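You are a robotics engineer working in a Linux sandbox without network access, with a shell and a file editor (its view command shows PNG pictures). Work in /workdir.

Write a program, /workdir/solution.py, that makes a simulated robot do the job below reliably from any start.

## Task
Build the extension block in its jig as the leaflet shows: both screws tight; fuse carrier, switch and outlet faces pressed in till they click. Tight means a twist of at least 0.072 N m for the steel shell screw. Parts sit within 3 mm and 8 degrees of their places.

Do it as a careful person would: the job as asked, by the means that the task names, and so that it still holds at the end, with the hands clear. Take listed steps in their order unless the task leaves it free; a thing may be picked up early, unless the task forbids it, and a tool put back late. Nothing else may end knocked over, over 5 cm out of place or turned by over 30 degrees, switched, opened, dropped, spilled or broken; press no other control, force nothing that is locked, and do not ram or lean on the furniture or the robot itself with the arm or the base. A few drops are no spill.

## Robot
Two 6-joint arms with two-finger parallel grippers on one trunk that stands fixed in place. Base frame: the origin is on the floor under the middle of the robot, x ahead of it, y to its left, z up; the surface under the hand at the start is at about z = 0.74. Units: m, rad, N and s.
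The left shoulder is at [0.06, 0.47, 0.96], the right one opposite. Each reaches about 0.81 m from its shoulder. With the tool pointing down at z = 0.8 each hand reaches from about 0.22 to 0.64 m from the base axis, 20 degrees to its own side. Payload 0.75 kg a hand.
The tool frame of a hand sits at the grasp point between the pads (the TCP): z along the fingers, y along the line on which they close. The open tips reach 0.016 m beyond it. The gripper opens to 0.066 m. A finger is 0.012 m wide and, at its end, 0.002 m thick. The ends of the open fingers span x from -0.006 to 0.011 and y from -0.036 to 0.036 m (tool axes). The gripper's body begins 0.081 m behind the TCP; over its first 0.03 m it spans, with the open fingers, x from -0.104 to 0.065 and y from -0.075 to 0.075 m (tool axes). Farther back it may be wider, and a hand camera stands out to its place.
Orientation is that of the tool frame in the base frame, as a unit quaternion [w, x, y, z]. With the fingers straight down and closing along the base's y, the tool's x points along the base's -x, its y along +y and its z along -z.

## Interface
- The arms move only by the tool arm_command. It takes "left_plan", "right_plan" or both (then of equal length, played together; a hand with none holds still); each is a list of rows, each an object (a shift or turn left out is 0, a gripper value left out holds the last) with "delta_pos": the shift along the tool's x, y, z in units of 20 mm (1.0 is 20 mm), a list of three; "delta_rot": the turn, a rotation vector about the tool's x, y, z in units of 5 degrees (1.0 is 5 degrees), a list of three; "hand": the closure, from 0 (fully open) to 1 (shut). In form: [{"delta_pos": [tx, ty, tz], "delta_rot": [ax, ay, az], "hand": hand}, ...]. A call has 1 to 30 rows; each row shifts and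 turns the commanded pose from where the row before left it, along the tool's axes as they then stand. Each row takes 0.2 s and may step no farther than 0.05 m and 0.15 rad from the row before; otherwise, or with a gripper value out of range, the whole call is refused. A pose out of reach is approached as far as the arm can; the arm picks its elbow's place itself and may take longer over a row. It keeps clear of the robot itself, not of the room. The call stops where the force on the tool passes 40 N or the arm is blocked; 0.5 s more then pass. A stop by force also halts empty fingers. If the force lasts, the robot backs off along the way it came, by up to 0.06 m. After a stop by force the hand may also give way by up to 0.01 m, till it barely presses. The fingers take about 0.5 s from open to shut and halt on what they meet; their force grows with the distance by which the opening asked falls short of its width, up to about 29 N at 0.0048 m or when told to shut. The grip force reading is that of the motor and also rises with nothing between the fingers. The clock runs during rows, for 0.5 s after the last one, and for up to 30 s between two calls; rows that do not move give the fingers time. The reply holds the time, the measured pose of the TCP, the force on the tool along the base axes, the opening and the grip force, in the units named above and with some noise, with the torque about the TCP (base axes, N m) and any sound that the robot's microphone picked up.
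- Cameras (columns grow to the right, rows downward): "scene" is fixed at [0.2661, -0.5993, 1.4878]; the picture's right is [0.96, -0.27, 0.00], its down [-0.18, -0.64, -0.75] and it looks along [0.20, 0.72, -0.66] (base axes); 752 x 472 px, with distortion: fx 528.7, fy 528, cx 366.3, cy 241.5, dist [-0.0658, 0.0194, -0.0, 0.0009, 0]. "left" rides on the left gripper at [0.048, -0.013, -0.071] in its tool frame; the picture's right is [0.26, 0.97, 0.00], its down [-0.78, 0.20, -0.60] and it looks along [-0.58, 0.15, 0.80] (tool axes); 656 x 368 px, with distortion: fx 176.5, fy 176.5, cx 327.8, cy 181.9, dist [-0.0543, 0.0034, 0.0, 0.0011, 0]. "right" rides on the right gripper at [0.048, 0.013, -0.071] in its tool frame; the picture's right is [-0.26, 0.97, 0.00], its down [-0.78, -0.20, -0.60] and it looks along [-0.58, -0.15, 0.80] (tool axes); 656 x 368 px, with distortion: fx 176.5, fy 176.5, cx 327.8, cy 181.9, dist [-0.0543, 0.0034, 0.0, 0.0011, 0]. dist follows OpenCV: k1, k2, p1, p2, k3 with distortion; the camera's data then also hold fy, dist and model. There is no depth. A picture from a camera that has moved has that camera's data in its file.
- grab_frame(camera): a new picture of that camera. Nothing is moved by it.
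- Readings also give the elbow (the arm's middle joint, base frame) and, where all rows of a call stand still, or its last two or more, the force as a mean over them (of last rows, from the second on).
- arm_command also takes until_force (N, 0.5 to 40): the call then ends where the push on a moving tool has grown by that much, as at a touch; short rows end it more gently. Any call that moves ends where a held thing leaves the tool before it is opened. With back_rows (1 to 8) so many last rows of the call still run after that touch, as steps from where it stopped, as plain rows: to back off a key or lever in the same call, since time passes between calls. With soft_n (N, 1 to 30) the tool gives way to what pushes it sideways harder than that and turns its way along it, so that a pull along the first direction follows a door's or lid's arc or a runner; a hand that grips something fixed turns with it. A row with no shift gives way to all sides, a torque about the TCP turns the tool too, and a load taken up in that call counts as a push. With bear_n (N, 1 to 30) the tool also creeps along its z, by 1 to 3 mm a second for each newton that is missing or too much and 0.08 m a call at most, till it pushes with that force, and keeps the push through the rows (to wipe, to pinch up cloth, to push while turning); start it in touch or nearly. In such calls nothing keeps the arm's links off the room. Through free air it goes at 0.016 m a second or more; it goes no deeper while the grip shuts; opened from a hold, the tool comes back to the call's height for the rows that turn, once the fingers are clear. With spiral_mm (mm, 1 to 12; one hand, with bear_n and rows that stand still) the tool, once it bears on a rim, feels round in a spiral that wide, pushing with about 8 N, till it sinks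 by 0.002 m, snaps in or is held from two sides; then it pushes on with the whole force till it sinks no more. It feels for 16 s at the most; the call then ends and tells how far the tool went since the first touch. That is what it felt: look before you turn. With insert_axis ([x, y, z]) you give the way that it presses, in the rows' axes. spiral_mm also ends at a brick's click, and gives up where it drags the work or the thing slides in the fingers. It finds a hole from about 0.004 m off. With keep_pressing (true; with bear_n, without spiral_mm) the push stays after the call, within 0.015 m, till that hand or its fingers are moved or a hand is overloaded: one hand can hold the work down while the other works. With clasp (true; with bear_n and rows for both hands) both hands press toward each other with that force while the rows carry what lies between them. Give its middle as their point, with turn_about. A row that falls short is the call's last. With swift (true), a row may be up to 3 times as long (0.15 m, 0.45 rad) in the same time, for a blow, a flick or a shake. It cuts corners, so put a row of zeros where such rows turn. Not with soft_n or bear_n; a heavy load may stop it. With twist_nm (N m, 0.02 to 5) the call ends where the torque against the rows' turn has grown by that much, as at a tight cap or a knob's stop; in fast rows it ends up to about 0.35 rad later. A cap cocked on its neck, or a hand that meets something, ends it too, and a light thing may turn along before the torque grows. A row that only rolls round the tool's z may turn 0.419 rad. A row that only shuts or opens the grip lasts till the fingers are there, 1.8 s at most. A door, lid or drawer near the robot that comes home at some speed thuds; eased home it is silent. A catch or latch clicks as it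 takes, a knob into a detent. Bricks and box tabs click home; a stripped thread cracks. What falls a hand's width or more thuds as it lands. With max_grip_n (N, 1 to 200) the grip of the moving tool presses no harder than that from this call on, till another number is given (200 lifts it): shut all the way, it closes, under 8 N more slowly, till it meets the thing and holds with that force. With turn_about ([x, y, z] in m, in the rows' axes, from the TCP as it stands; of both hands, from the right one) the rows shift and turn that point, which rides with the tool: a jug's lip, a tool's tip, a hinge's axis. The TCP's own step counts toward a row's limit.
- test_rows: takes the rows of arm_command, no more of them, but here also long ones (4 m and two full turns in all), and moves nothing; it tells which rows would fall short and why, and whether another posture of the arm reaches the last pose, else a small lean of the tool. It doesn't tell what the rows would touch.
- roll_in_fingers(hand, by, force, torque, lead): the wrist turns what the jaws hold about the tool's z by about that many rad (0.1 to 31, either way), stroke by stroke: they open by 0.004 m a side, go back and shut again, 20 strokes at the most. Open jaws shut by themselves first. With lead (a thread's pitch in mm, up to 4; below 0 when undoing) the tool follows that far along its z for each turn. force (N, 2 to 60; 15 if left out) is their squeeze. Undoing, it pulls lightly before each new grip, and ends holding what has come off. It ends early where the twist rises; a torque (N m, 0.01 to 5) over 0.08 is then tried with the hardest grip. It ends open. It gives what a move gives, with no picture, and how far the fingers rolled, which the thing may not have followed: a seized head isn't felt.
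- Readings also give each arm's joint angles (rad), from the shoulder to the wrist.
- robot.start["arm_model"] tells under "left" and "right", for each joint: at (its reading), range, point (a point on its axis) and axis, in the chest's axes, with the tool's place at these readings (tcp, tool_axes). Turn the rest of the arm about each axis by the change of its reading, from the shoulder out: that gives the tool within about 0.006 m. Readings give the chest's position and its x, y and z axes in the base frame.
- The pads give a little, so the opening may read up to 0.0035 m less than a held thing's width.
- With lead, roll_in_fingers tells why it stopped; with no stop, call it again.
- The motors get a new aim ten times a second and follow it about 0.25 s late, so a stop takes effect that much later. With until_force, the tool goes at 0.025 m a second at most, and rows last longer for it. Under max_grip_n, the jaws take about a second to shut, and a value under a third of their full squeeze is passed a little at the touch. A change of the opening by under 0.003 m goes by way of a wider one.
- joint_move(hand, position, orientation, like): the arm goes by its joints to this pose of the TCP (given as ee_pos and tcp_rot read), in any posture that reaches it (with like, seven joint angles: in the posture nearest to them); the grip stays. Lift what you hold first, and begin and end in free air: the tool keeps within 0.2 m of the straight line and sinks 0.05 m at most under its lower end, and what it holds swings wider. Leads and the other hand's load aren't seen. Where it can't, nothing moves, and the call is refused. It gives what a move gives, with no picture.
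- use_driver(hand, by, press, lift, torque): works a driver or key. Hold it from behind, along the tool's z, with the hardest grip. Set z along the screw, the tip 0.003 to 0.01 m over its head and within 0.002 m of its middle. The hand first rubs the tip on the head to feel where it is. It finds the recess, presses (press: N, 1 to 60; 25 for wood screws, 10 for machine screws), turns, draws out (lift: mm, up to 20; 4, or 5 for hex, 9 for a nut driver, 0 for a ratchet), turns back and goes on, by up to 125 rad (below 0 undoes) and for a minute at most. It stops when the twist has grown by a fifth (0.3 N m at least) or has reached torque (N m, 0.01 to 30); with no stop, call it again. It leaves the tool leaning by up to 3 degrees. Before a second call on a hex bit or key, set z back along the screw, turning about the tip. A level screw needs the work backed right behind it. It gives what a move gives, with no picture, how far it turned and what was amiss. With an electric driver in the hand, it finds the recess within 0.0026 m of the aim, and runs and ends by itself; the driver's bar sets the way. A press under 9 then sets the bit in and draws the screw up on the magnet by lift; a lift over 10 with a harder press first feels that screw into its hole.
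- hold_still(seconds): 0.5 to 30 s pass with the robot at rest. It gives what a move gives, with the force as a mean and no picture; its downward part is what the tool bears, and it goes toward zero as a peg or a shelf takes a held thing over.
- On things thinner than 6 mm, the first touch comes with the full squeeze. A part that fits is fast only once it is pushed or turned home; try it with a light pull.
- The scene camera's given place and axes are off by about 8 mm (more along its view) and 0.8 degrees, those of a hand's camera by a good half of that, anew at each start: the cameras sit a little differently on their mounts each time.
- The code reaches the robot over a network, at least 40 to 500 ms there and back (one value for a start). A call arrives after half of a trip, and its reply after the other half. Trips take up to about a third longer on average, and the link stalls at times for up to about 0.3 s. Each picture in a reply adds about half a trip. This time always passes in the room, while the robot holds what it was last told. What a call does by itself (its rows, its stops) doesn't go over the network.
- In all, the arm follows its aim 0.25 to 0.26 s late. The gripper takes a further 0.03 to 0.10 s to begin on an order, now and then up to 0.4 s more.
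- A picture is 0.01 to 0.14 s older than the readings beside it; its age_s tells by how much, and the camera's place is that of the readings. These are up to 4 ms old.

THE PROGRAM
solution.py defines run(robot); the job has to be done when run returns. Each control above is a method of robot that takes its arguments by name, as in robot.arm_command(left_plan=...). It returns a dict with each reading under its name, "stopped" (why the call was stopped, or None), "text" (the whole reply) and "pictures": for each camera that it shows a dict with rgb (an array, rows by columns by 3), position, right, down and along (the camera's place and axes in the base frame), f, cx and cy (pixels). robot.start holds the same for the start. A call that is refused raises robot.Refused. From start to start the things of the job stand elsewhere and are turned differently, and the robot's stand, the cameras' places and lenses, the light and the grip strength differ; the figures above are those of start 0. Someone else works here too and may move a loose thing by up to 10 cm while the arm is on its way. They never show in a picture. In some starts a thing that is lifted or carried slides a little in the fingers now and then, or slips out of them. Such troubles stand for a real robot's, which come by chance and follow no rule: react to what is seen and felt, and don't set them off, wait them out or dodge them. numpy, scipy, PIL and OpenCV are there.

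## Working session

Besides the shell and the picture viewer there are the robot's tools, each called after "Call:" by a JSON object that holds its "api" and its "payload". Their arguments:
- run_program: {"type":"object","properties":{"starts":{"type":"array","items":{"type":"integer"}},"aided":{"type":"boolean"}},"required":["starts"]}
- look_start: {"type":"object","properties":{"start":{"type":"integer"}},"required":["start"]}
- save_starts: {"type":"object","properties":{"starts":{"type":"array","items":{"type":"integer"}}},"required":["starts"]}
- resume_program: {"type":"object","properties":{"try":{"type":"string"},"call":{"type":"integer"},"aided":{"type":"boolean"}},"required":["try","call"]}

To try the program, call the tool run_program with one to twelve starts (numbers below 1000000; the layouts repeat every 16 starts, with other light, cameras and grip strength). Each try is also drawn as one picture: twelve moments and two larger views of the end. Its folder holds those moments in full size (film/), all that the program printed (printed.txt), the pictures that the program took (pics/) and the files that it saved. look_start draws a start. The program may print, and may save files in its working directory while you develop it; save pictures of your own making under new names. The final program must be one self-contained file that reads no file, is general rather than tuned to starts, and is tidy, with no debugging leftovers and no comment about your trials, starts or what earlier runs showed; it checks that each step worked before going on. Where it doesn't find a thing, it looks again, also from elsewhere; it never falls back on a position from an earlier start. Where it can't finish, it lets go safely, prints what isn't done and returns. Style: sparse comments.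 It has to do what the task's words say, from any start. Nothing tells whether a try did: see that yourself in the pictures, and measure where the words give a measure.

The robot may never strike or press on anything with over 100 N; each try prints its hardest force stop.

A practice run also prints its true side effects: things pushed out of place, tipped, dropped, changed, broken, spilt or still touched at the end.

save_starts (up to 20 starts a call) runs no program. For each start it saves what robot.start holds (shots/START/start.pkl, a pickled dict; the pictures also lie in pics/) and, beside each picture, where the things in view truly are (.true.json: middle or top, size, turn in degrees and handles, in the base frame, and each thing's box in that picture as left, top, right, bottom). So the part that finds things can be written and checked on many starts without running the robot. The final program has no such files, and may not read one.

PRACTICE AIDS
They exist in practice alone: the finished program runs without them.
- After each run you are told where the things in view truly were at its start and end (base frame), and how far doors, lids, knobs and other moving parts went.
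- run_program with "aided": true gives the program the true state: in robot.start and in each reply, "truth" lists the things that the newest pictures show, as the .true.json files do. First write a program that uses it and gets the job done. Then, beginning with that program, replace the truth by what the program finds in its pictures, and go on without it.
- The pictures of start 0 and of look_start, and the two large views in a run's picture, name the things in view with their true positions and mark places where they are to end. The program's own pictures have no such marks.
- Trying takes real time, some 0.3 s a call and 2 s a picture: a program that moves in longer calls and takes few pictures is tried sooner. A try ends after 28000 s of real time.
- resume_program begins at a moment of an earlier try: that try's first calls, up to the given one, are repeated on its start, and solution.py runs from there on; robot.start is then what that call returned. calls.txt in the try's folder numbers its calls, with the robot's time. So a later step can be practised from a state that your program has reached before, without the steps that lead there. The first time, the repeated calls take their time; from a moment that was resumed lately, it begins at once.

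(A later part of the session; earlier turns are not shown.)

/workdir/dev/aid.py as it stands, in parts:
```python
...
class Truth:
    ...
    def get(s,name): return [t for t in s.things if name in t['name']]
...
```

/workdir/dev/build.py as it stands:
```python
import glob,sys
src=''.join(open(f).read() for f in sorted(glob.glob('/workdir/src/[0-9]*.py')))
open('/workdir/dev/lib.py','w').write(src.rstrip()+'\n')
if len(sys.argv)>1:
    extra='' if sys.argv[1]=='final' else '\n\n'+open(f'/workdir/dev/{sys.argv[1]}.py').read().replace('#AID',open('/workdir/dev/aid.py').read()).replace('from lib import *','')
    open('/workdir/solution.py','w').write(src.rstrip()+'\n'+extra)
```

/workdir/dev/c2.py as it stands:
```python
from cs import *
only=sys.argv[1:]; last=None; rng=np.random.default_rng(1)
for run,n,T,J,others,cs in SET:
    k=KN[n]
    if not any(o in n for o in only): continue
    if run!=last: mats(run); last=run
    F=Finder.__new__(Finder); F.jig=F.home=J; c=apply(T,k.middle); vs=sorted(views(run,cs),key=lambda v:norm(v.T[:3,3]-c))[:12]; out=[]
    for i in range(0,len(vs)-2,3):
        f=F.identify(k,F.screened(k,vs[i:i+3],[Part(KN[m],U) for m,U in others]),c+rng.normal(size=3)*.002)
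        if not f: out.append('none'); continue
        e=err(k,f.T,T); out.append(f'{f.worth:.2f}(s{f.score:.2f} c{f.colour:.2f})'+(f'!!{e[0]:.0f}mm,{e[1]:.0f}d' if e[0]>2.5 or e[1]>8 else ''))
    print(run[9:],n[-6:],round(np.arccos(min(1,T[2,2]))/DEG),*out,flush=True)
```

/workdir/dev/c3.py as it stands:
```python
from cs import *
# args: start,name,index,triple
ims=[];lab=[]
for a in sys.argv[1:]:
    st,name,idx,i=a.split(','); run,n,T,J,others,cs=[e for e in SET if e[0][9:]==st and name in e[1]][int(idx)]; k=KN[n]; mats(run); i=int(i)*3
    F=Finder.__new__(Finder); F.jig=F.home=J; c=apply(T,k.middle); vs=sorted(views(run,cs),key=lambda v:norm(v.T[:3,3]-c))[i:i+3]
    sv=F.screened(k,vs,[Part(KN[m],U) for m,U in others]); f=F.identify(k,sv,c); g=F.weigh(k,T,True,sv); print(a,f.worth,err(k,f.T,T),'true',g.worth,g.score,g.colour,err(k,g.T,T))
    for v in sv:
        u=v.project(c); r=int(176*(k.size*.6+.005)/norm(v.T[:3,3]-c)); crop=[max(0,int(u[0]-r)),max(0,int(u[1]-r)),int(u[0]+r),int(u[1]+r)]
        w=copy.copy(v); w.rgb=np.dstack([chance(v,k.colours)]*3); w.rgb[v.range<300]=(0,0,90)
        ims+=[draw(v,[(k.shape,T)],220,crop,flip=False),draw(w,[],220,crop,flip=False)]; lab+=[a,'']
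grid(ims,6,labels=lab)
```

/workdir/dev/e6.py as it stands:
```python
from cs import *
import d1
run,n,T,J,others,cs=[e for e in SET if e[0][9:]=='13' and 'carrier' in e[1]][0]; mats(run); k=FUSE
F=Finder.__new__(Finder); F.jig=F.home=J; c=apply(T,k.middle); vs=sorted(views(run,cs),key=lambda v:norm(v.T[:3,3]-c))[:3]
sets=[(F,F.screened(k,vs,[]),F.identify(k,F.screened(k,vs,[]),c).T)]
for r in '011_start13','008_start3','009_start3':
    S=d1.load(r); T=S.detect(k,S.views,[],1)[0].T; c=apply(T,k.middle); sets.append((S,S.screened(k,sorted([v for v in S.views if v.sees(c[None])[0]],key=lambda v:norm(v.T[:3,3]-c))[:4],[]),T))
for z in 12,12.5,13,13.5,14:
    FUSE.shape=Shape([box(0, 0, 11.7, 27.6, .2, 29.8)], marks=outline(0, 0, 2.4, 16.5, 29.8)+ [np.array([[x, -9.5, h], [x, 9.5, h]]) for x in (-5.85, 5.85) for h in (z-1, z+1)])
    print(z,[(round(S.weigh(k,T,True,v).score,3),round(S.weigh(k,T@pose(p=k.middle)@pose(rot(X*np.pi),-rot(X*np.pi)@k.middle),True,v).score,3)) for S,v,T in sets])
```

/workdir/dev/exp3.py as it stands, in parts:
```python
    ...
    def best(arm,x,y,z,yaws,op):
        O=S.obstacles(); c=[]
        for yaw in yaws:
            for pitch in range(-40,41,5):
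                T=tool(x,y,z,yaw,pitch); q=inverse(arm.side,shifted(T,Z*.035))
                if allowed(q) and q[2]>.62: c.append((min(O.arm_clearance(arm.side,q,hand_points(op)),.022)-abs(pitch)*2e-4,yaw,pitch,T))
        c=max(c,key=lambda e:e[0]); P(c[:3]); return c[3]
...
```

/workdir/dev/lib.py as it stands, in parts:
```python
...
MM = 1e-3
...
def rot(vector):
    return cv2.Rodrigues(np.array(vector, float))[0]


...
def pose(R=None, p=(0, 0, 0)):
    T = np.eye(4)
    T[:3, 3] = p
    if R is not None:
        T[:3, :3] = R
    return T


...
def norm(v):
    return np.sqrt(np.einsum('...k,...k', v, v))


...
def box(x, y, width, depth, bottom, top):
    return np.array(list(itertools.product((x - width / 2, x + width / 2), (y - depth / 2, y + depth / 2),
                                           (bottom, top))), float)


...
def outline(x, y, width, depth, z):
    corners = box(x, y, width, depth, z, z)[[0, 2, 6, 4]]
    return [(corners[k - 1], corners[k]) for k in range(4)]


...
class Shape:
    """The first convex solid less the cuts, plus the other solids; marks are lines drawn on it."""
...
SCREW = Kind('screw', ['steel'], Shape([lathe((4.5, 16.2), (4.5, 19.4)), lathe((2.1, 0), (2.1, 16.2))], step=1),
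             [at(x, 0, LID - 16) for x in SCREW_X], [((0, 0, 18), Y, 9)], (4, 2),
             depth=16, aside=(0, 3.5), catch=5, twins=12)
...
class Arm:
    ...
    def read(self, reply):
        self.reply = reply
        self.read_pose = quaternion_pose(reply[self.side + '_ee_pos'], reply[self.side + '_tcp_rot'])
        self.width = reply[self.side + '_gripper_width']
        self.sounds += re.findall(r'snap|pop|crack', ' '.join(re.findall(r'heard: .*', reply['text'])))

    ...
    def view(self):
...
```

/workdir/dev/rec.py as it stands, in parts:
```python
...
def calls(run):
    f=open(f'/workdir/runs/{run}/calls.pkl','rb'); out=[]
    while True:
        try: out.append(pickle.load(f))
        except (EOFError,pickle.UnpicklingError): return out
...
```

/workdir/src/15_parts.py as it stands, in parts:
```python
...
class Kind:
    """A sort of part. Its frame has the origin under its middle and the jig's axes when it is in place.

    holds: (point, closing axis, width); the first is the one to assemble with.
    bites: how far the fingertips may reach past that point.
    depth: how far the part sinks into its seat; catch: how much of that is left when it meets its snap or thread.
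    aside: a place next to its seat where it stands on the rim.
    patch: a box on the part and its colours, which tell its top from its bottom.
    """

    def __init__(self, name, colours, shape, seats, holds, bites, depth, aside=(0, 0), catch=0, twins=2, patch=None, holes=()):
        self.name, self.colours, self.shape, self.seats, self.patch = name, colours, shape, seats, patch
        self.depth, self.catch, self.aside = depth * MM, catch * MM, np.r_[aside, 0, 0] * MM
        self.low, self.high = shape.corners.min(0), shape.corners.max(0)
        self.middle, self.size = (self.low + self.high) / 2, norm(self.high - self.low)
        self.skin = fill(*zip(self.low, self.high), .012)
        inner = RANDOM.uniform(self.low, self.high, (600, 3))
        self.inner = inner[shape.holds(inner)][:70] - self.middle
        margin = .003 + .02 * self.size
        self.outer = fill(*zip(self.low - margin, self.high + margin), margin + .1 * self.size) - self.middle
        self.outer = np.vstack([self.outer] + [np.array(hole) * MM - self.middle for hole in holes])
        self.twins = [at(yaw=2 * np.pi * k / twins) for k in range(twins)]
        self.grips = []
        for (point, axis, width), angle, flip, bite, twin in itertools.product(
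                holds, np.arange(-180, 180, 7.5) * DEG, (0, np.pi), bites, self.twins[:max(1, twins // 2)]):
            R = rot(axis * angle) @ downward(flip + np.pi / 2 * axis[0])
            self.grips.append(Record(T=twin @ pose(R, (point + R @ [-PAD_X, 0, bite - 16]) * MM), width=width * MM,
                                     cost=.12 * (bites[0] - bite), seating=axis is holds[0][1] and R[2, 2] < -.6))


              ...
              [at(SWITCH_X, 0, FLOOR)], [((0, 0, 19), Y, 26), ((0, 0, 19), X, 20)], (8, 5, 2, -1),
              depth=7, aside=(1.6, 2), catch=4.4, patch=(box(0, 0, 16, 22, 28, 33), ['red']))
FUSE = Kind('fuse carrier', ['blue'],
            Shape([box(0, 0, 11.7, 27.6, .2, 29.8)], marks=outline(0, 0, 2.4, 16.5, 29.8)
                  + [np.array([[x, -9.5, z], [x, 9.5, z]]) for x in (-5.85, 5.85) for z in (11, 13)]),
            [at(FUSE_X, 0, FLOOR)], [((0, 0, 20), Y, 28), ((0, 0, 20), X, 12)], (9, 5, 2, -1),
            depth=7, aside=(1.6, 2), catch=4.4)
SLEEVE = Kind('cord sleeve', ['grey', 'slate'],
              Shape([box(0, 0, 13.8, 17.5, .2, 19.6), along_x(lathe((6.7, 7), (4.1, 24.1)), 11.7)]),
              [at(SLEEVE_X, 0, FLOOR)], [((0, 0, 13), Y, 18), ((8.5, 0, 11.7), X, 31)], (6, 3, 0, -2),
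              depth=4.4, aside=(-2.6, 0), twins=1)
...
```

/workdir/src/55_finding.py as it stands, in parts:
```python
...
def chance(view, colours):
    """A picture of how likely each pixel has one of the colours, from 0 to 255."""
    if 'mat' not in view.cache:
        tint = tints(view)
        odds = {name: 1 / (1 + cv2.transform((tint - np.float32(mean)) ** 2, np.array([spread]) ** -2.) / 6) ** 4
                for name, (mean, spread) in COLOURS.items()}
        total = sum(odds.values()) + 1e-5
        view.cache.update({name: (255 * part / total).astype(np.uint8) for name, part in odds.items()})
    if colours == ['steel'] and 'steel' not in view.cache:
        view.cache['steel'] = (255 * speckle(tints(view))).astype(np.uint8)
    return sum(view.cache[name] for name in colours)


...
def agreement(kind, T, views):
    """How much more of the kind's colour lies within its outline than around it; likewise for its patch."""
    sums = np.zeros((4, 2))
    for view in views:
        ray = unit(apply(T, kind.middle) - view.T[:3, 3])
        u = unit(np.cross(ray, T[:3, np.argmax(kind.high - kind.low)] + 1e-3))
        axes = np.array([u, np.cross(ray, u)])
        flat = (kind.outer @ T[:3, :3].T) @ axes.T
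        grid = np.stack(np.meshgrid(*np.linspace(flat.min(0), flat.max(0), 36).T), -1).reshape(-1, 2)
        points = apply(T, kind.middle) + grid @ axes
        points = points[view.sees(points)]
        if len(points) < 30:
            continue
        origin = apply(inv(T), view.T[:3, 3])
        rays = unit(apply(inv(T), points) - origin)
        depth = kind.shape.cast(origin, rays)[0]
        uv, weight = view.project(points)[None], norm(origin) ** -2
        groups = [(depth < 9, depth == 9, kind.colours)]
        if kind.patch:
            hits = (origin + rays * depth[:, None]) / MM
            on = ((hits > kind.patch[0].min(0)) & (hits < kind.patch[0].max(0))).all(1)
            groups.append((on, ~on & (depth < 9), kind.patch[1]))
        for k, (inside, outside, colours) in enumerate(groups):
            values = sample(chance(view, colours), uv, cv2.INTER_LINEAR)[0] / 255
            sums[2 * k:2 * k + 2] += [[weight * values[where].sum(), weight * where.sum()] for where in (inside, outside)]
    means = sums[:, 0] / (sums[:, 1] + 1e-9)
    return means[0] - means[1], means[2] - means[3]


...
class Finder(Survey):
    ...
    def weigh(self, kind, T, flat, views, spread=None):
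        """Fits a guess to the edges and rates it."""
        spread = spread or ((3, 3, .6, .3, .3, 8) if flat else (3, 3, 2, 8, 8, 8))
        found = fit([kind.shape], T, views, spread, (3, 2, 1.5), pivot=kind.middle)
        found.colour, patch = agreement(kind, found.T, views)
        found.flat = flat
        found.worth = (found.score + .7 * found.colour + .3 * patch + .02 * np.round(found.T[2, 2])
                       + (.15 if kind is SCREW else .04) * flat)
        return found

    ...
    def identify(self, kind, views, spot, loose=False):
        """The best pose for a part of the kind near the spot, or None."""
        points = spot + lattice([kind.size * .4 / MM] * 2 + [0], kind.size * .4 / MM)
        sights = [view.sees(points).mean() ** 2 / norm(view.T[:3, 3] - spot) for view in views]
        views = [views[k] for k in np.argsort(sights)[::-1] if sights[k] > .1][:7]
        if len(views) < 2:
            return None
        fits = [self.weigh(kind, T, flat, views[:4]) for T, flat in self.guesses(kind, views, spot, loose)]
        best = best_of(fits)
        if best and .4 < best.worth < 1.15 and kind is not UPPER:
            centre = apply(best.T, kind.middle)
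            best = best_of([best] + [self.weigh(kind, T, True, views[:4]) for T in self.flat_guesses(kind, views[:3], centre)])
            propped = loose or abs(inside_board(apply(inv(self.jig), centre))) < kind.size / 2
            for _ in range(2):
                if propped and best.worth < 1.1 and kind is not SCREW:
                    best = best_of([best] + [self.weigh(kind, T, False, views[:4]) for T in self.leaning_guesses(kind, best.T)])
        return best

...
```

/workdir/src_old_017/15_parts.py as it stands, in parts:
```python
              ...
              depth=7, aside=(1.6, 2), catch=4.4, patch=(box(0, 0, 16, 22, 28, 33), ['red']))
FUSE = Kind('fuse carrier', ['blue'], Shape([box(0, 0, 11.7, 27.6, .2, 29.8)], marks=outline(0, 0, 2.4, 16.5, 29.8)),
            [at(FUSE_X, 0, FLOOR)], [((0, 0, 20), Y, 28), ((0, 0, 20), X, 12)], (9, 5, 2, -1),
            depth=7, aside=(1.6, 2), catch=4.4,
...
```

```bash
cd /workdir; python3 - <<'E'
p='src/55_finding.py'; s=open(p).read()
s=s.replace("""        view.cache.update({name: (255 * part / total).astype(np.uint8) for name, part in odds.items()})
""","""        view.cache.update({name: (255 * part / total).astype(np.uint8) for name, part in odds.items()})
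        view.cache['redness'] = np.clip(150 * (tint[..., 0] + .5), 0, 255).astype(np.uint8)
""")
s=s.replace("""        if kind.patch:
            hits = (origin + rays * depth[:, None]) / MM
            on = ((hits > kind.patch[0].min(0)) & (hits < kind.patch[0].max(0))).all(1)
            groups.append((on, ~on & (depth < 9), kind.patch[1]))
""","""        if kind.patches:
            hits = (origin + rays * depth[:, None]) / MM
            on = np.any([((hits > patch.min(0)) & (hits < patch.max(0))).all(1) for patch in kind.patches], 0)
            groups.append((on, ~on & (depth < 9), ['redness']))
""")
s=s.replace("""    return means[0] - means[1], means[2] - means[3]
""","""    return means[0] - means[1], np.clip((means[2] - means[3]) / kind.contrast, -.3, 1)
""").replace("likewise for its patch.","likewise the redness of its patches.")
open(p,'w').write(s)
p='src/15_parts.py'; s=open(p).read()
s=s.replace("""    patch: a box on the part and its colours, which tell its top from its bottom.""","""    patches: boxes on the part that are redder than the rest by contrast; they tell its top from its bottom.""")
s=s.replace("twins=2, patch=None, holes=()):","twins=2, holes=(),\n                 patches=(), contrast=1):")
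s=s.replace("""self.seats, self.patch = name, colours, shape, seats, patch
""","""self.seats = name, colours, shape, seats
        self.patches, self.contrast = patches, contrast
""")
s=s.replace("patch=(box(0, 0, 16, 22, 28, 33), ['red']))","patches=[box(0, 0, 16, 22, 28, 33)], contrast=.6)")
s=s.replace("""
            Shape([box(0, 0, 11.7, 27.6, .2, 29.8)], marks=outline(0, 0, 2.4, 16.5, 29.8)
                  + [np.array([[x, -9.5, z], [x, 9.5, z]]) for x in (-5.85, 5.85) for z in (11, 13)]),
""",""" Shape([box(0, 0, 11.7, 27.6, .2, 29.8)], marks=outline(0, 0, 2.4, 16.5, 29.8)),
""")
s=s.replace("""            depth=7, aside=(1.6, 2), catch=4.4)
SLEEVE""","""            depth=7, aside=(1.6, 2), catch=4.4, patches=[box(0, 0, 14, 19, 11.7, 14.2), box(0, 0, 3, 17, 29, 31)], contrast=.25)
SLEEVE""")
open(p,'w').write(s)
E
cd dev; python3 build.py; python3 - <<'E'
s=open('e6.py').read(); s=s[:s.index('for z in')]+'''for z in 12,12.5,13,13.5,14:
    FUSE.patches[0]=box(0,0,14,19,z-1.25,z+1.25)
    print(z,[[round(float(agreement(k,S.weigh(k,U,True,v).T,v)[1]),2) for U in(T,T@pose(p=k.middle)@pose(rot(X*np.pi),-rot(X*np.pi)@k.middle))] for S,v,T in sets])
'''; open('e6.py','w').write(s)
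E
python3 e6.py & python3 c2.py switch carrier; wait
```

```text
2 arrier 0 1.34(s0.49 c0.87) 1.26(s0.42 c0.84) 1.27(s0.42 c0.83) 1.28(s0.46 c0.86)
2 switch 0 1.24(s0.49 c0.72)!!3mm,3d 1.29(s0.51 c0.75) 1.29(s0.47 c0.73)
5 arrier 0 1.26(s0.41 c0.88) 1.32(s0.43 c0.88) 1.28(s0.42 c0.89) 1.35(s0.49 c0.88)
6 arrier 0 1.46(s0.58 c0.90)
12 [[0.26, -0.22], [0.24, -0.17], [0.24, -0.17], [0.01, -0.1]]
12.5 [[0.37, -0.19], [0.34, -0.11], [0.43, -0.1], [0.17, -0.03]]
13 [[0.54, -0.06], [0.38, -0.02], [0.61, -0.02], [0.33, 0.06]]
13.5 [[0.64, 0.05], [0.46, 0.08], [0.71, 0.08], [0.48, 0.21]]
14 [[0.72, 0.25], [0.46, 0.19], [0.78, 0.21], [0.62, 0.34]]
6 switch 91 0.93(s0.41 c0.44) 1.16(s0.49 c0.61) 1.08(s0.48 c0.51) 1.24(s0.56 c0.62)
8 arrier 0 1.38(s0.51 c0.90) 1.33(s0.49 c0.90) 1.40(s0.53 c0.90) 1.44(s0.58 c0.89)
8 switch 89 1.10(s0.48 c0.57) 1.03(s0.43 c0.54) 1.07(s0.49 c0.49) 1.15(s0.49 c0.57)
12 arrier 0 1.08(s0.35 c0.80) 1.16(s0.42 c0.81)
12 switch 91 0.87(s0.40 c0.33) 0.88(s0.40 c0.39)!!4mm,13d 0.83(s0.26 c0.53) 0.51(s0.19 c0.38)!!5mm,1d
13 arrier 90 1.27(s0.44 c0.90)!!1mm,179d
15 arrier 0 1.33(s0.46 c0.90)
15 switch 0 1.32(s0.52 c0.74) 1.43(s0.58 c0.74)
```

```bash
cd /workdir; sed -i 's/contrast=.6)/contrast=.35)/; s/11.7, 14.2), box/12, 14.4), box/' src/15_parts.py; cd dev; python3 build.py; python3 c2.py switch & python3 c3.py 12,switch,0,0 12,switch,0,1 12,switch,0,3; wait
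```

```text
2 switch 0 1.31(s0.49 c0.72)!!3mm,3d 1.36(s0.48 c0.74) 1.34(s0.47 c0.73)
6 switch 91 1.06(s0.42 c0.43) 1.25(s0.48 c0.61) 1.18(s0.48 c0.51) 1.33(s0.56 c0.62)
12,switch,0,0 0.9765937445100203 (np.float64(1.2501672515470585), np.float64(1.5210635727145327)) true 0.97284480367401 0.40391105004164096 0.327048219474813 (np.float64(1.189922540901564), np.float64(0.5171608889215946))
12,switch,0,1 0.9753384643147553 (np.float64(4.083827049745749), np.float64(13.754929783738511)) true 0.9417283278953763 0.35603976942674576 0.35098365495518635 (np.float64(1.2412614356516922), np.float64(1.214339285498224))
12,switch,0,3 0.9608906640129093 (np.float64(0.9699032330941926), np.float64(1.4624093382183585)) true 0.9650284327244814 0.34780749526501636 0.39602991065637844 (np.float64(0.9996263673650592), np.float64(0.1895289841395283))
8 switch 89 1.22(s0.48 c0.57) 1.14(s0.43 c0.54) 1.16(s0.47 c0.49) 1.23(s0.49 c0.57)
12 switch 91 0.97(s0.40 c0.33) 0.98(s0.32 c0.52)!!12mm,36d 1.08(s0.38 c0.52) 0.63(s0.18 c0.42)!!3mm,2d
15 switch 0 1.35(s0.48 c0.73) 1.46(s0.58 c0.74)
```

View /workdir/v/a.png

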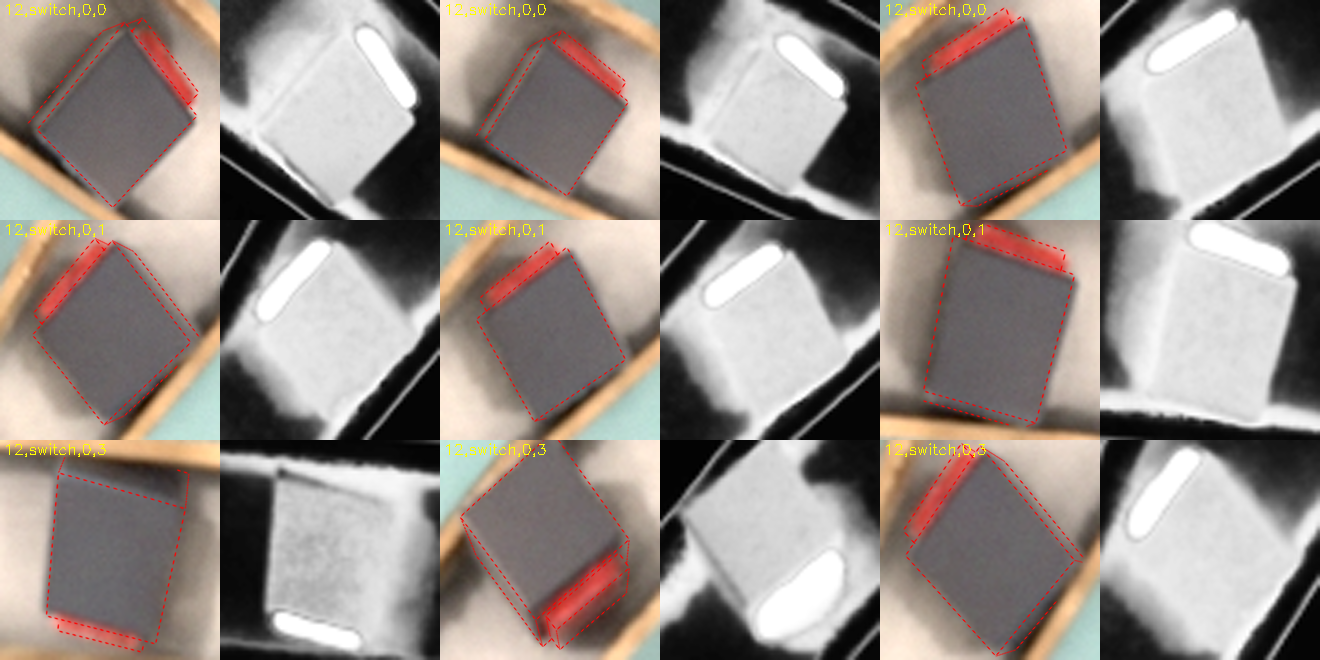

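```bash
cd /workdir; python3 - <<'E'
p='src/55_finding.py'; s=open(p).read()
s=s.replace("""    'wood':""","""    'shade': ((.28, -.04, -.45), (.04, .035, .35)),
    'wood':""")
s=s.replace("(.15 if kind is SCREW else .04) * flat","(.15 if kind is SCREW else .1) * flat")
s=s.replace("if best and .4 < best.worth < 1.15 and","if best and .35 < best.worth < 1.25 and").replace("if propped and best.worth < 1.1 and","if propped and best.worth < 1.12 and")
open(p,'w').write(s)
E
cd dev; python3 build.py; python3 c2.py switch sleeve > o2.txt & python3 d1.py 007_start11 008_start0 008_start3 011_start12 011_start6 011_start8 011_start2 switch sleeve; wait; cat o2.txt
```

```text
7_start11 9s swit 1.42; slee 1.00
8_start0 14s swit 1.01; slee 1.06
8_start3 16s swit 0.96; slee 1.04
1_start12 17s swit 1.16; slee 0.94 |0.32
1_start6 9s swit 1.14; slee 1.04
1_start8 7s swit 1.33; slee 1.14
1_start2 29s swit 1.17; slee 0.95 |0.49
2 sleeve 0 1.01(s0.35 c0.77) 0.95(s0.30 c0.75) 0.99(s0.34 c0.76) 0.90(s0.27 c0.72)
2 switch 0 1.31(s0.48 c0.72)!!3mm,4d 1.42(s0.48 c0.74) 1.41(s0.47 c0.74)
5 sleeve 0 1.13(s0.45 c0.80)
6 sleeve 0 1.04(s0.41 c0.72) 1.06(s0.48 c0.66)
6 switch 91 1.12(s0.41 c0.43) 1.30(s0.48 c0.60) 1.25(s0.48 c0.52) 1.34(s0.48 c0.65)
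8 sleeve 0 1.16(s0.46 c0.83) 1.14(s0.48 c0.76)
8 switch 89 1.31(s0.47 c0.63) 1.24(s0.43 c0.58) 1.23(s0.49 c0.50) 1.34(s0.49 c0.65)
12 sleeve 0 0.93(s0.36 c0.64) 1.00(s0.39 c0.70)
12 switch 91 1.18(s0.41 c0.53) 1.05(s0.25 c0.58)!!13mm,2d 1.19(s0.37 c0.60) 1.14(s0.35 c0.55)
13 sleeve 0 1.08(s0.40 c0.79)
15 switch 0 1.38(s0.48 c0.69) 1.51(s0.58 c0.73)
```

```bash
cd /workdir/dev; cat rec.py | head -30; cat > e7.py <<'E'
from dbg import *
from rec import *
for run in sys.argv[1:]:
    L=calls(run); last={}; out=[]
    for i,c in enumerate(L):
        r=c[2]
        if not isinstance(r,dict) or not r.get('truth') or 'time' not in r: continue
        tips=[np.array(r[h+'_ee_pos']) for h in('left','right')]; now={}
        for t in r['truth']: now.setdefault(t['name'],[]).append(np.array(t['centre']))
        for n,cs in now.items():
            if n in last and not any(w in n for w in('eye','ear','frame')):
                need={'pink outlet face':3,'steel shell screw':2,'brass contact strip':2}.get(n,1)
                for c0 in cs:
                    d=min(norm(c0-o) for o in last[n]); near=min(norm(c0-p) for p in tips)
                    if d>.025 and len(last[n])>=need and near>.035 and near<9: out.append(f"{i} {r['time']:.0f}s {n.split()[-1]} {d*1e3:.0f}mm hand {near*1e3:.0f} z{c0[2]*1e3:.0f}")
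                    k=np.argmin([norm(c0-o) for o in last[n]])
                    if len(last[n])<need and d>.025: last[n].append(c0)
                    else: last[n][k]=c0
            elif n not in last: last[n]=cs
    print(run,len(out),out[:12])
E
python3 e7.py 011_start2 011_start5 011_start6 011_start8 011_start12 011_start13 011_start15 010_start4 010_start14 2>&1 | cut -c1-700
```

```text
"""dev: records every call of a run; replays it offline"""
import pickle,os,time,copy,glob,cv2
class Rec:
    def __init__(s,robot):
        s.r=robot; s.start=robot.start; s.Refused=robot.Refused; s.n=0; s.f=open('calls.pkl','wb'); s.put('start',{},robot.start); s.t=time.process_time()
    def put(s,name,kw,r):
        r=dict(r)
        if r.get('pictures'): r['pictures']={k:dict(p,rgb=cv2.imencode('.png',p['rgb'])[1]) for k,p in r['pictures'].items()}
        pickle.dump((name,kw,r),s.f); s.f.flush()
    def __getattr__(s,name):
        def call(**kw):
            r=getattr(s.r,name)(**kw); s.n+=1; s.put(name,kw,r); return r
        return call
    def __reduce__(s): return (str,('robot',))
def calls(run):
    f=open(f'/workdir/runs/{run}/calls.pkl','rb'); out=[]
    while True:
        try: out.append(pickle.load(f))
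        except (EOFError,pickle.UnpicklingError): return out
def unpack(r):
    if r.get('pictures'): r=dict(r,pictures={k:dict(p,rgb=cv2.imdecode(p['rgb'],1)) for k,p in r['pictures'].items()})
    return r
class End(BaseException): pass
class Replay:
    Refused=KeyError
    def __init__(s,run,stop=10**9): s.L=calls(run); s.start=unpack(s.L[0][2]); s.n=0; s.stop=stop
    def __getattr__(s,name):
        if name.startswith('__'): raise AttributeError(name)
        def call(**kw):
            s.n+=1
011_start2 88 ['830 1959s shell 75mm hand 193 z759', '830 1959s strip 26mm hand 454 z761', '830 1959s carrier 76mm hand 250 z767', '830 1959s switch 37mm hand 384 z768', '830 1959s face 49mm hand 353 z758', '830 1959s face 49mm hand 339 z758', '830 1959s screwdriver 66mm hand 128 z858', '830 1959s screwdriver 69mm hand 188 z858', '830 1959s board 56mm hand 268 z775', '830 1959s shell 52mm hand 300 z765', '831 1967s screwdriver 69mm hand 167 z858', '831 1967s screwdriver 70mm hand 221 z858']
011_start5 1509 ['19 52s screwdriver 162mm hand 285 z858', '21 59s screwdriver 162mm hand 122 z858', '21 59s screwdriver 162mm hand 275 z858', '23 62s screwdriver 162mm hand 147 z858', '27 73s screwdriver 162mm hand 324 z858', '29 77s screwdriver 162mm hand 193 z858', '29 77s screwdriver 162mm hand 263 z858', '31 81s screwdriver 162mm hand 209 z858', '73 242s face 77mm hand 136 z746', '96 304s screwdriver 162mm hand 344 z858', '98 307s screwdriver 162mm hand 340 z858', '101 318s screwdriver 162mm hand 156 z858']
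011_start6 45 ['368 1094s face 72mm hand 81 z758', '369 1096s face 69mm hand 78 z758', '370 1097s face 62mm hand 69 z758', '372 1099s face 62mm hand 69 z758', '373 1100s face 64mm hand 69 z758', '374 1102s face 63mm hand 67 z758', '375 1103s face 63mm hand 66 z758', '376 1105s face 63mm hand 51 z758', '376 1105s face 63mm hand 81 z758', '377 1108s face 63mm hand 89 z758', '377 1108s face 63mm hand 108 z758', '378 1112s face 63mm hand 477 z758']
011_start8 341 ['12 28s screwdriver 162mm hand 371 z858', '14 31s screwdriver 162mm hand 362 z858', '19 46s screwdriver 162mm hand 283 z858', '21 54s screwdriver 162mm hand 154 z858', '21 54s screwdriver 162mm hand 304 z858', '23 60s screwdriver 162mm hand 177 z858', '25 64s screwdriver 162mm hand 324 z858', '27 67s screwdriver 162mm hand 194 z858', '27 67s screwdriver 162mm hand 261 z858', '29 72s screwdriver 162mm hand 130 z858', '29 72s screwdriver 162mm hand 209 z858', '31 77s screwdriver 162mm hand 187 z858']
011_start12 119 ['16 40s screwdriver 162mm hand 321 z858', '18 48s screwdriver 162mm hand 402 z858', '19 54s screwdriver 162mm hand 278 z858', '21 60s screwdriver 162mm hand 148 z858', '21 60s screwdriver 162mm hand 298 z858', '23 66s screwdriver 162mm hand 174 z858', '23 66s screwdriver 162mm hand 336 z858', '25 70s screwdriver 162mm hand 177 z858', '25 70s screwdriver 162mm hand 320 z858', '27 74s screwdriver 162mm hand 188 z858', '27 74s screwdriver 162mm hand 256 z858', '32 90s screwdriver 162mm hand 128 z858']
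011_start13 1 ['748 1625s face 86mm hand 103 z746']
011_start15 279 ['187 535s shell 741mm hand 757 z7', '212 594s face 97mm hand 113 z758', '213 596s face 103mm hand 113 z758', '214 598s face 97mm hand 104 z758', '216 599s face 94mm hand 100 z758', '217 600s face 94mm hand 99 z758', '218 602s face 95mm hand 99 z758', '219 603s face 95mm hand 99 z758', '220 605s face 95mm hand 58 z758', '220 605s face 95mm hand 114 z758', '221 610s face 95mm hand 575 z758', '221 610s face 95mm hand 502 z758']
010_start4 1335 ['77 214s face 66mm hand 83 z758', '78 219s face 72mm hand 80 z758', '79 221s face 67mm hand 71 z758', '80 222s face 65mm hand 68 z758', '81 224s face 67mm hand 68 z758', '82 225s face 67mm hand 68 z758', '83 227s face 67mm hand 54 z758', '83 227s face 67mm hand 87 z758', '84 231s face 67mm hand 499 z758', '84 231s face 67mm hand 476 z758', '85 233s face 67mm hand 498 z758', '85 233s face 67mm hand 476 z758']
010_start14 765 ['77 222s face 93mm hand 183 z758', '78 223s face 184mm hand 182 z758', '79 225s face 185mm hand 179 z758', '80 227s face 182mm hand 180 z758', '81 228s face 184mm hand 182 z758', '82 230s face 184mm hand 188 z758', '82 230s face 184mm hand 51 z746', '83 234s face 184mm hand 461 z758', '83 234s face 184mm hand 373 z746', '84 235s face 184mm hand 461 z758', '84 235s face 184mm hand 374 z746', '85 240s face 184mm hand 139 z758']
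```

```bash
cd /workdir/dev; cat > e7.py <<'E'
from dbg import *
from rec import *
NEED={'pink outlet face':3,'steel shell screw':2,'brass contact strip':2,'grey cord sleeve':1,'upper block shell':1,'blue fuse carrier':1,'black mains switch':1}
for run in sys.argv[1:]:
    L=calls(run); seen={n:[] for n in NEED}; out=[]; tips_seen=[]; B=None; tb=-99
    for i,c in enumerate(L):
        r=c[2]
        if not isinstance(r,dict) or not r.get('truth') or 'time' not in r: continue
        tips=[np.array(r[h+'_ee_pos']) for h in('left','right')]; tips_seen=(tips_seen+tips)[-8:]
        sliding=max(p[2] for p in tips)<.80
        if sliding: tb=r['time']
        for t in r['truth']:
            n=t['name']
            if n not in NEED: continue
            c0=np.array(t['centre']); d=min([norm(c0-o) for o in seen[n]]+[9])
            if d>.02 and len(seen[n])>=NEED[n] and min(norm(c0-p) for p in tips_seen)>.035 and r['time']>tb+40: out.append(f"{i} {r['time']:.0f}s {n.split()[-1]} {d*1e3:.0f}mm hand {min(norm(c0-p) for p in tips)*1e3:.0f} z{c0[2]*1e3:.0f}")
            if d>.005: seen[n].append(c0)
    print(run,len(out),out[:8])
E
python3 e7.py $(cd ../runs; ls -d 008* 009* 010* 011*) 2>&1 | cut -c1-400
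```

```text
008_start0 0 []
008_start1 0 []
008_start10 0 []
008_start11 1 ['53 131s face 54mm hand 60 z746']
008_start2 0 []
008_start3 0 []
008_start5 0 []
008_start9 1 ['87 186s sleeve 30mm hand 74 z762']
009_start1 0 []
009_start10 0 []
009_start3 0 []
009_start5 0 []
010_start14 0 []
010_start2 0 []
010_start4 20 ['423 874s shell 22mm hand 42 z780', '490 1028s screw 52mm hand 84 z743', '528 1111s shell 85mm hand 35 z805', '576 1197s shell 29mm hand 79 z769', '591 1472s sleeve 713mm hand 202 z1059', '591 1472s strip 439mm hand 65 z1058', '591 1472s strip 22mm hand 76 z1067', '591 1472s carrier 675mm hand 125 z1067']
010_start5 0 []
011_start12 0 []
011_start13 1 ['748 1625s face 86mm hand 103 z746']
011_start15 1 ['187 535s shell 741mm hand 757 z7']
011_start2 7 ['830 1959s shell 75mm hand 193 z759', '830 1959s strip 26mm hand 454 z761', '830 1959s carrier 76mm hand 250 z767', '830 1959s switch 37mm hand 384 z768', '830 1959s face 49mm hand 353 z758', '830 1959s face 49mm hand 339 z758', '851 2019s screw 33mm hand 427 z743']
011_start5 1 ['73 242s face 77mm hand 136 z746']
011_start6 0 []
011_start8 0 []
```

```bash
cd /workdir; awk -F'[][ ]' '$2>=150 && $2<=200' runs/011_start15/log.txt | grep -v -E "^\[[0-9 sc]*\] +look" | cut -c1-210 | head -30; echo; awk -F'[][ ]' '$2>=570 && $2<=595' runs/010_start4/log.txt | cut -c1-250 | tail -8
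```

```text
[166 490s c112]   find screw None (0.46, 0.21, 0.29) err [-196.  499.  -19.] tilt 82/0 yaw 2/115.0
[172 502s c114]   find screw None (0.55, 0.22, 0.46) err [-143.  499.  -22.] tilt 78/0 yaw 95/115.0
[172 502s c114] CHECKPOINT stock
[172 502s c114] pick upper shell left cost 2.74 0.13 tilt 14.71 q [-0.827  0.624  1.689  0.278  0.966 -2.286]
[174 507s c115]   refit upper shell 1.18 0.76 0.52 [-0.8 -0.6  0.6  8.3 -1.9 -2.5] err [-0. -0.  0.] tilt 1/0 yaw -107/-107.0
[177 512s c115]   at [-0.   0.4 -0.4  5.2 -5.4  4.1]
[178 514s c115]   width 55.5 [ 1.3 -0.1 -0.4  2.9 -9.9  7.8]
[183 529s c115]   held upper shell [0.72 0.67 0.3  0.16 0.37 0.27 0.12 0.09] [ 0.2 -0.1 -0.1 -3.7 -1.5  6.4] tilt 0.99 2
[186 533s c115] set down upper shell [-480. -210.  -12.] [ 1.2 -2.  -0.6 -3.9 -0.6  1.2] 1
[187 535s c115]    >> arm_command  heard: thud, thud
[188 537s c115]    err [ 38.   2. 740.] tilt 0/0 yaw 90/87.0
[188 537s c116] pick outlet face left cost 0.11 0.0 tilt 0.13 q [-1.064  0.674  1.605  0.002  0.861  0.854]
[190 543s c116]   refit outlet face 1.22 0.57 0.85 [ 0.7  0.2 -0.1  0.6 -0.4 -5.2] err [ 1. -1. -0.] tilt 0/0 yaw 70/70.0
[193 548s c116]   at [ 0.1  1.  -0.5  2.4 -7.8  0.7]
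[194 550s c116]   width 38.0 [ 1.  -0.6 -1.2  0.9 -8.8 -6.5]
[199 566s c117]   held outlet face [0.56 0.47 0.21 0.17 0.41 0.24 0.21 0.29] [ 0.  -0.1 -0.1  3.1 -3.1 -5.5] tilt 0.44 1

[586 1401s c112] rolled 12 [   -1.3    -6.5     2.2    50.1    61.7 -2259. ] true [  30. -153.   10.] yaw 164 tilt 0 z [0.752, 0.772]
[587 1449s c112]    >> roll_in_fingers the arm has no room for the strokes fingers rolled: 0.052 strokes: 3 stopped: the arm has no room for the strokes
[587 1449s c112] rolled 25 [    1.4    -1.9     0.4    55.5    66.9 -2250.4] true [  33. -151.   10.] yaw 165 tilt 0 z [0.752, 0.772]
[590 1452s c112] done screw true [  34. -143.   10.] yaw 164 tilt 0 z [0.752, 0.772]
[590 1452s c113] plan screw None
[590 1452s c124]   rest 5.78
[595 1482s c125] refit screw 0.61 [ 0.5  0.9 -0.   0.1 -0.1 -0.1]
[595 1482s c125] pick screw right cost 5.78 tilt 15.0 q [ 0.856  0.655  1.591 -0.295  1.002 -1.068]
```

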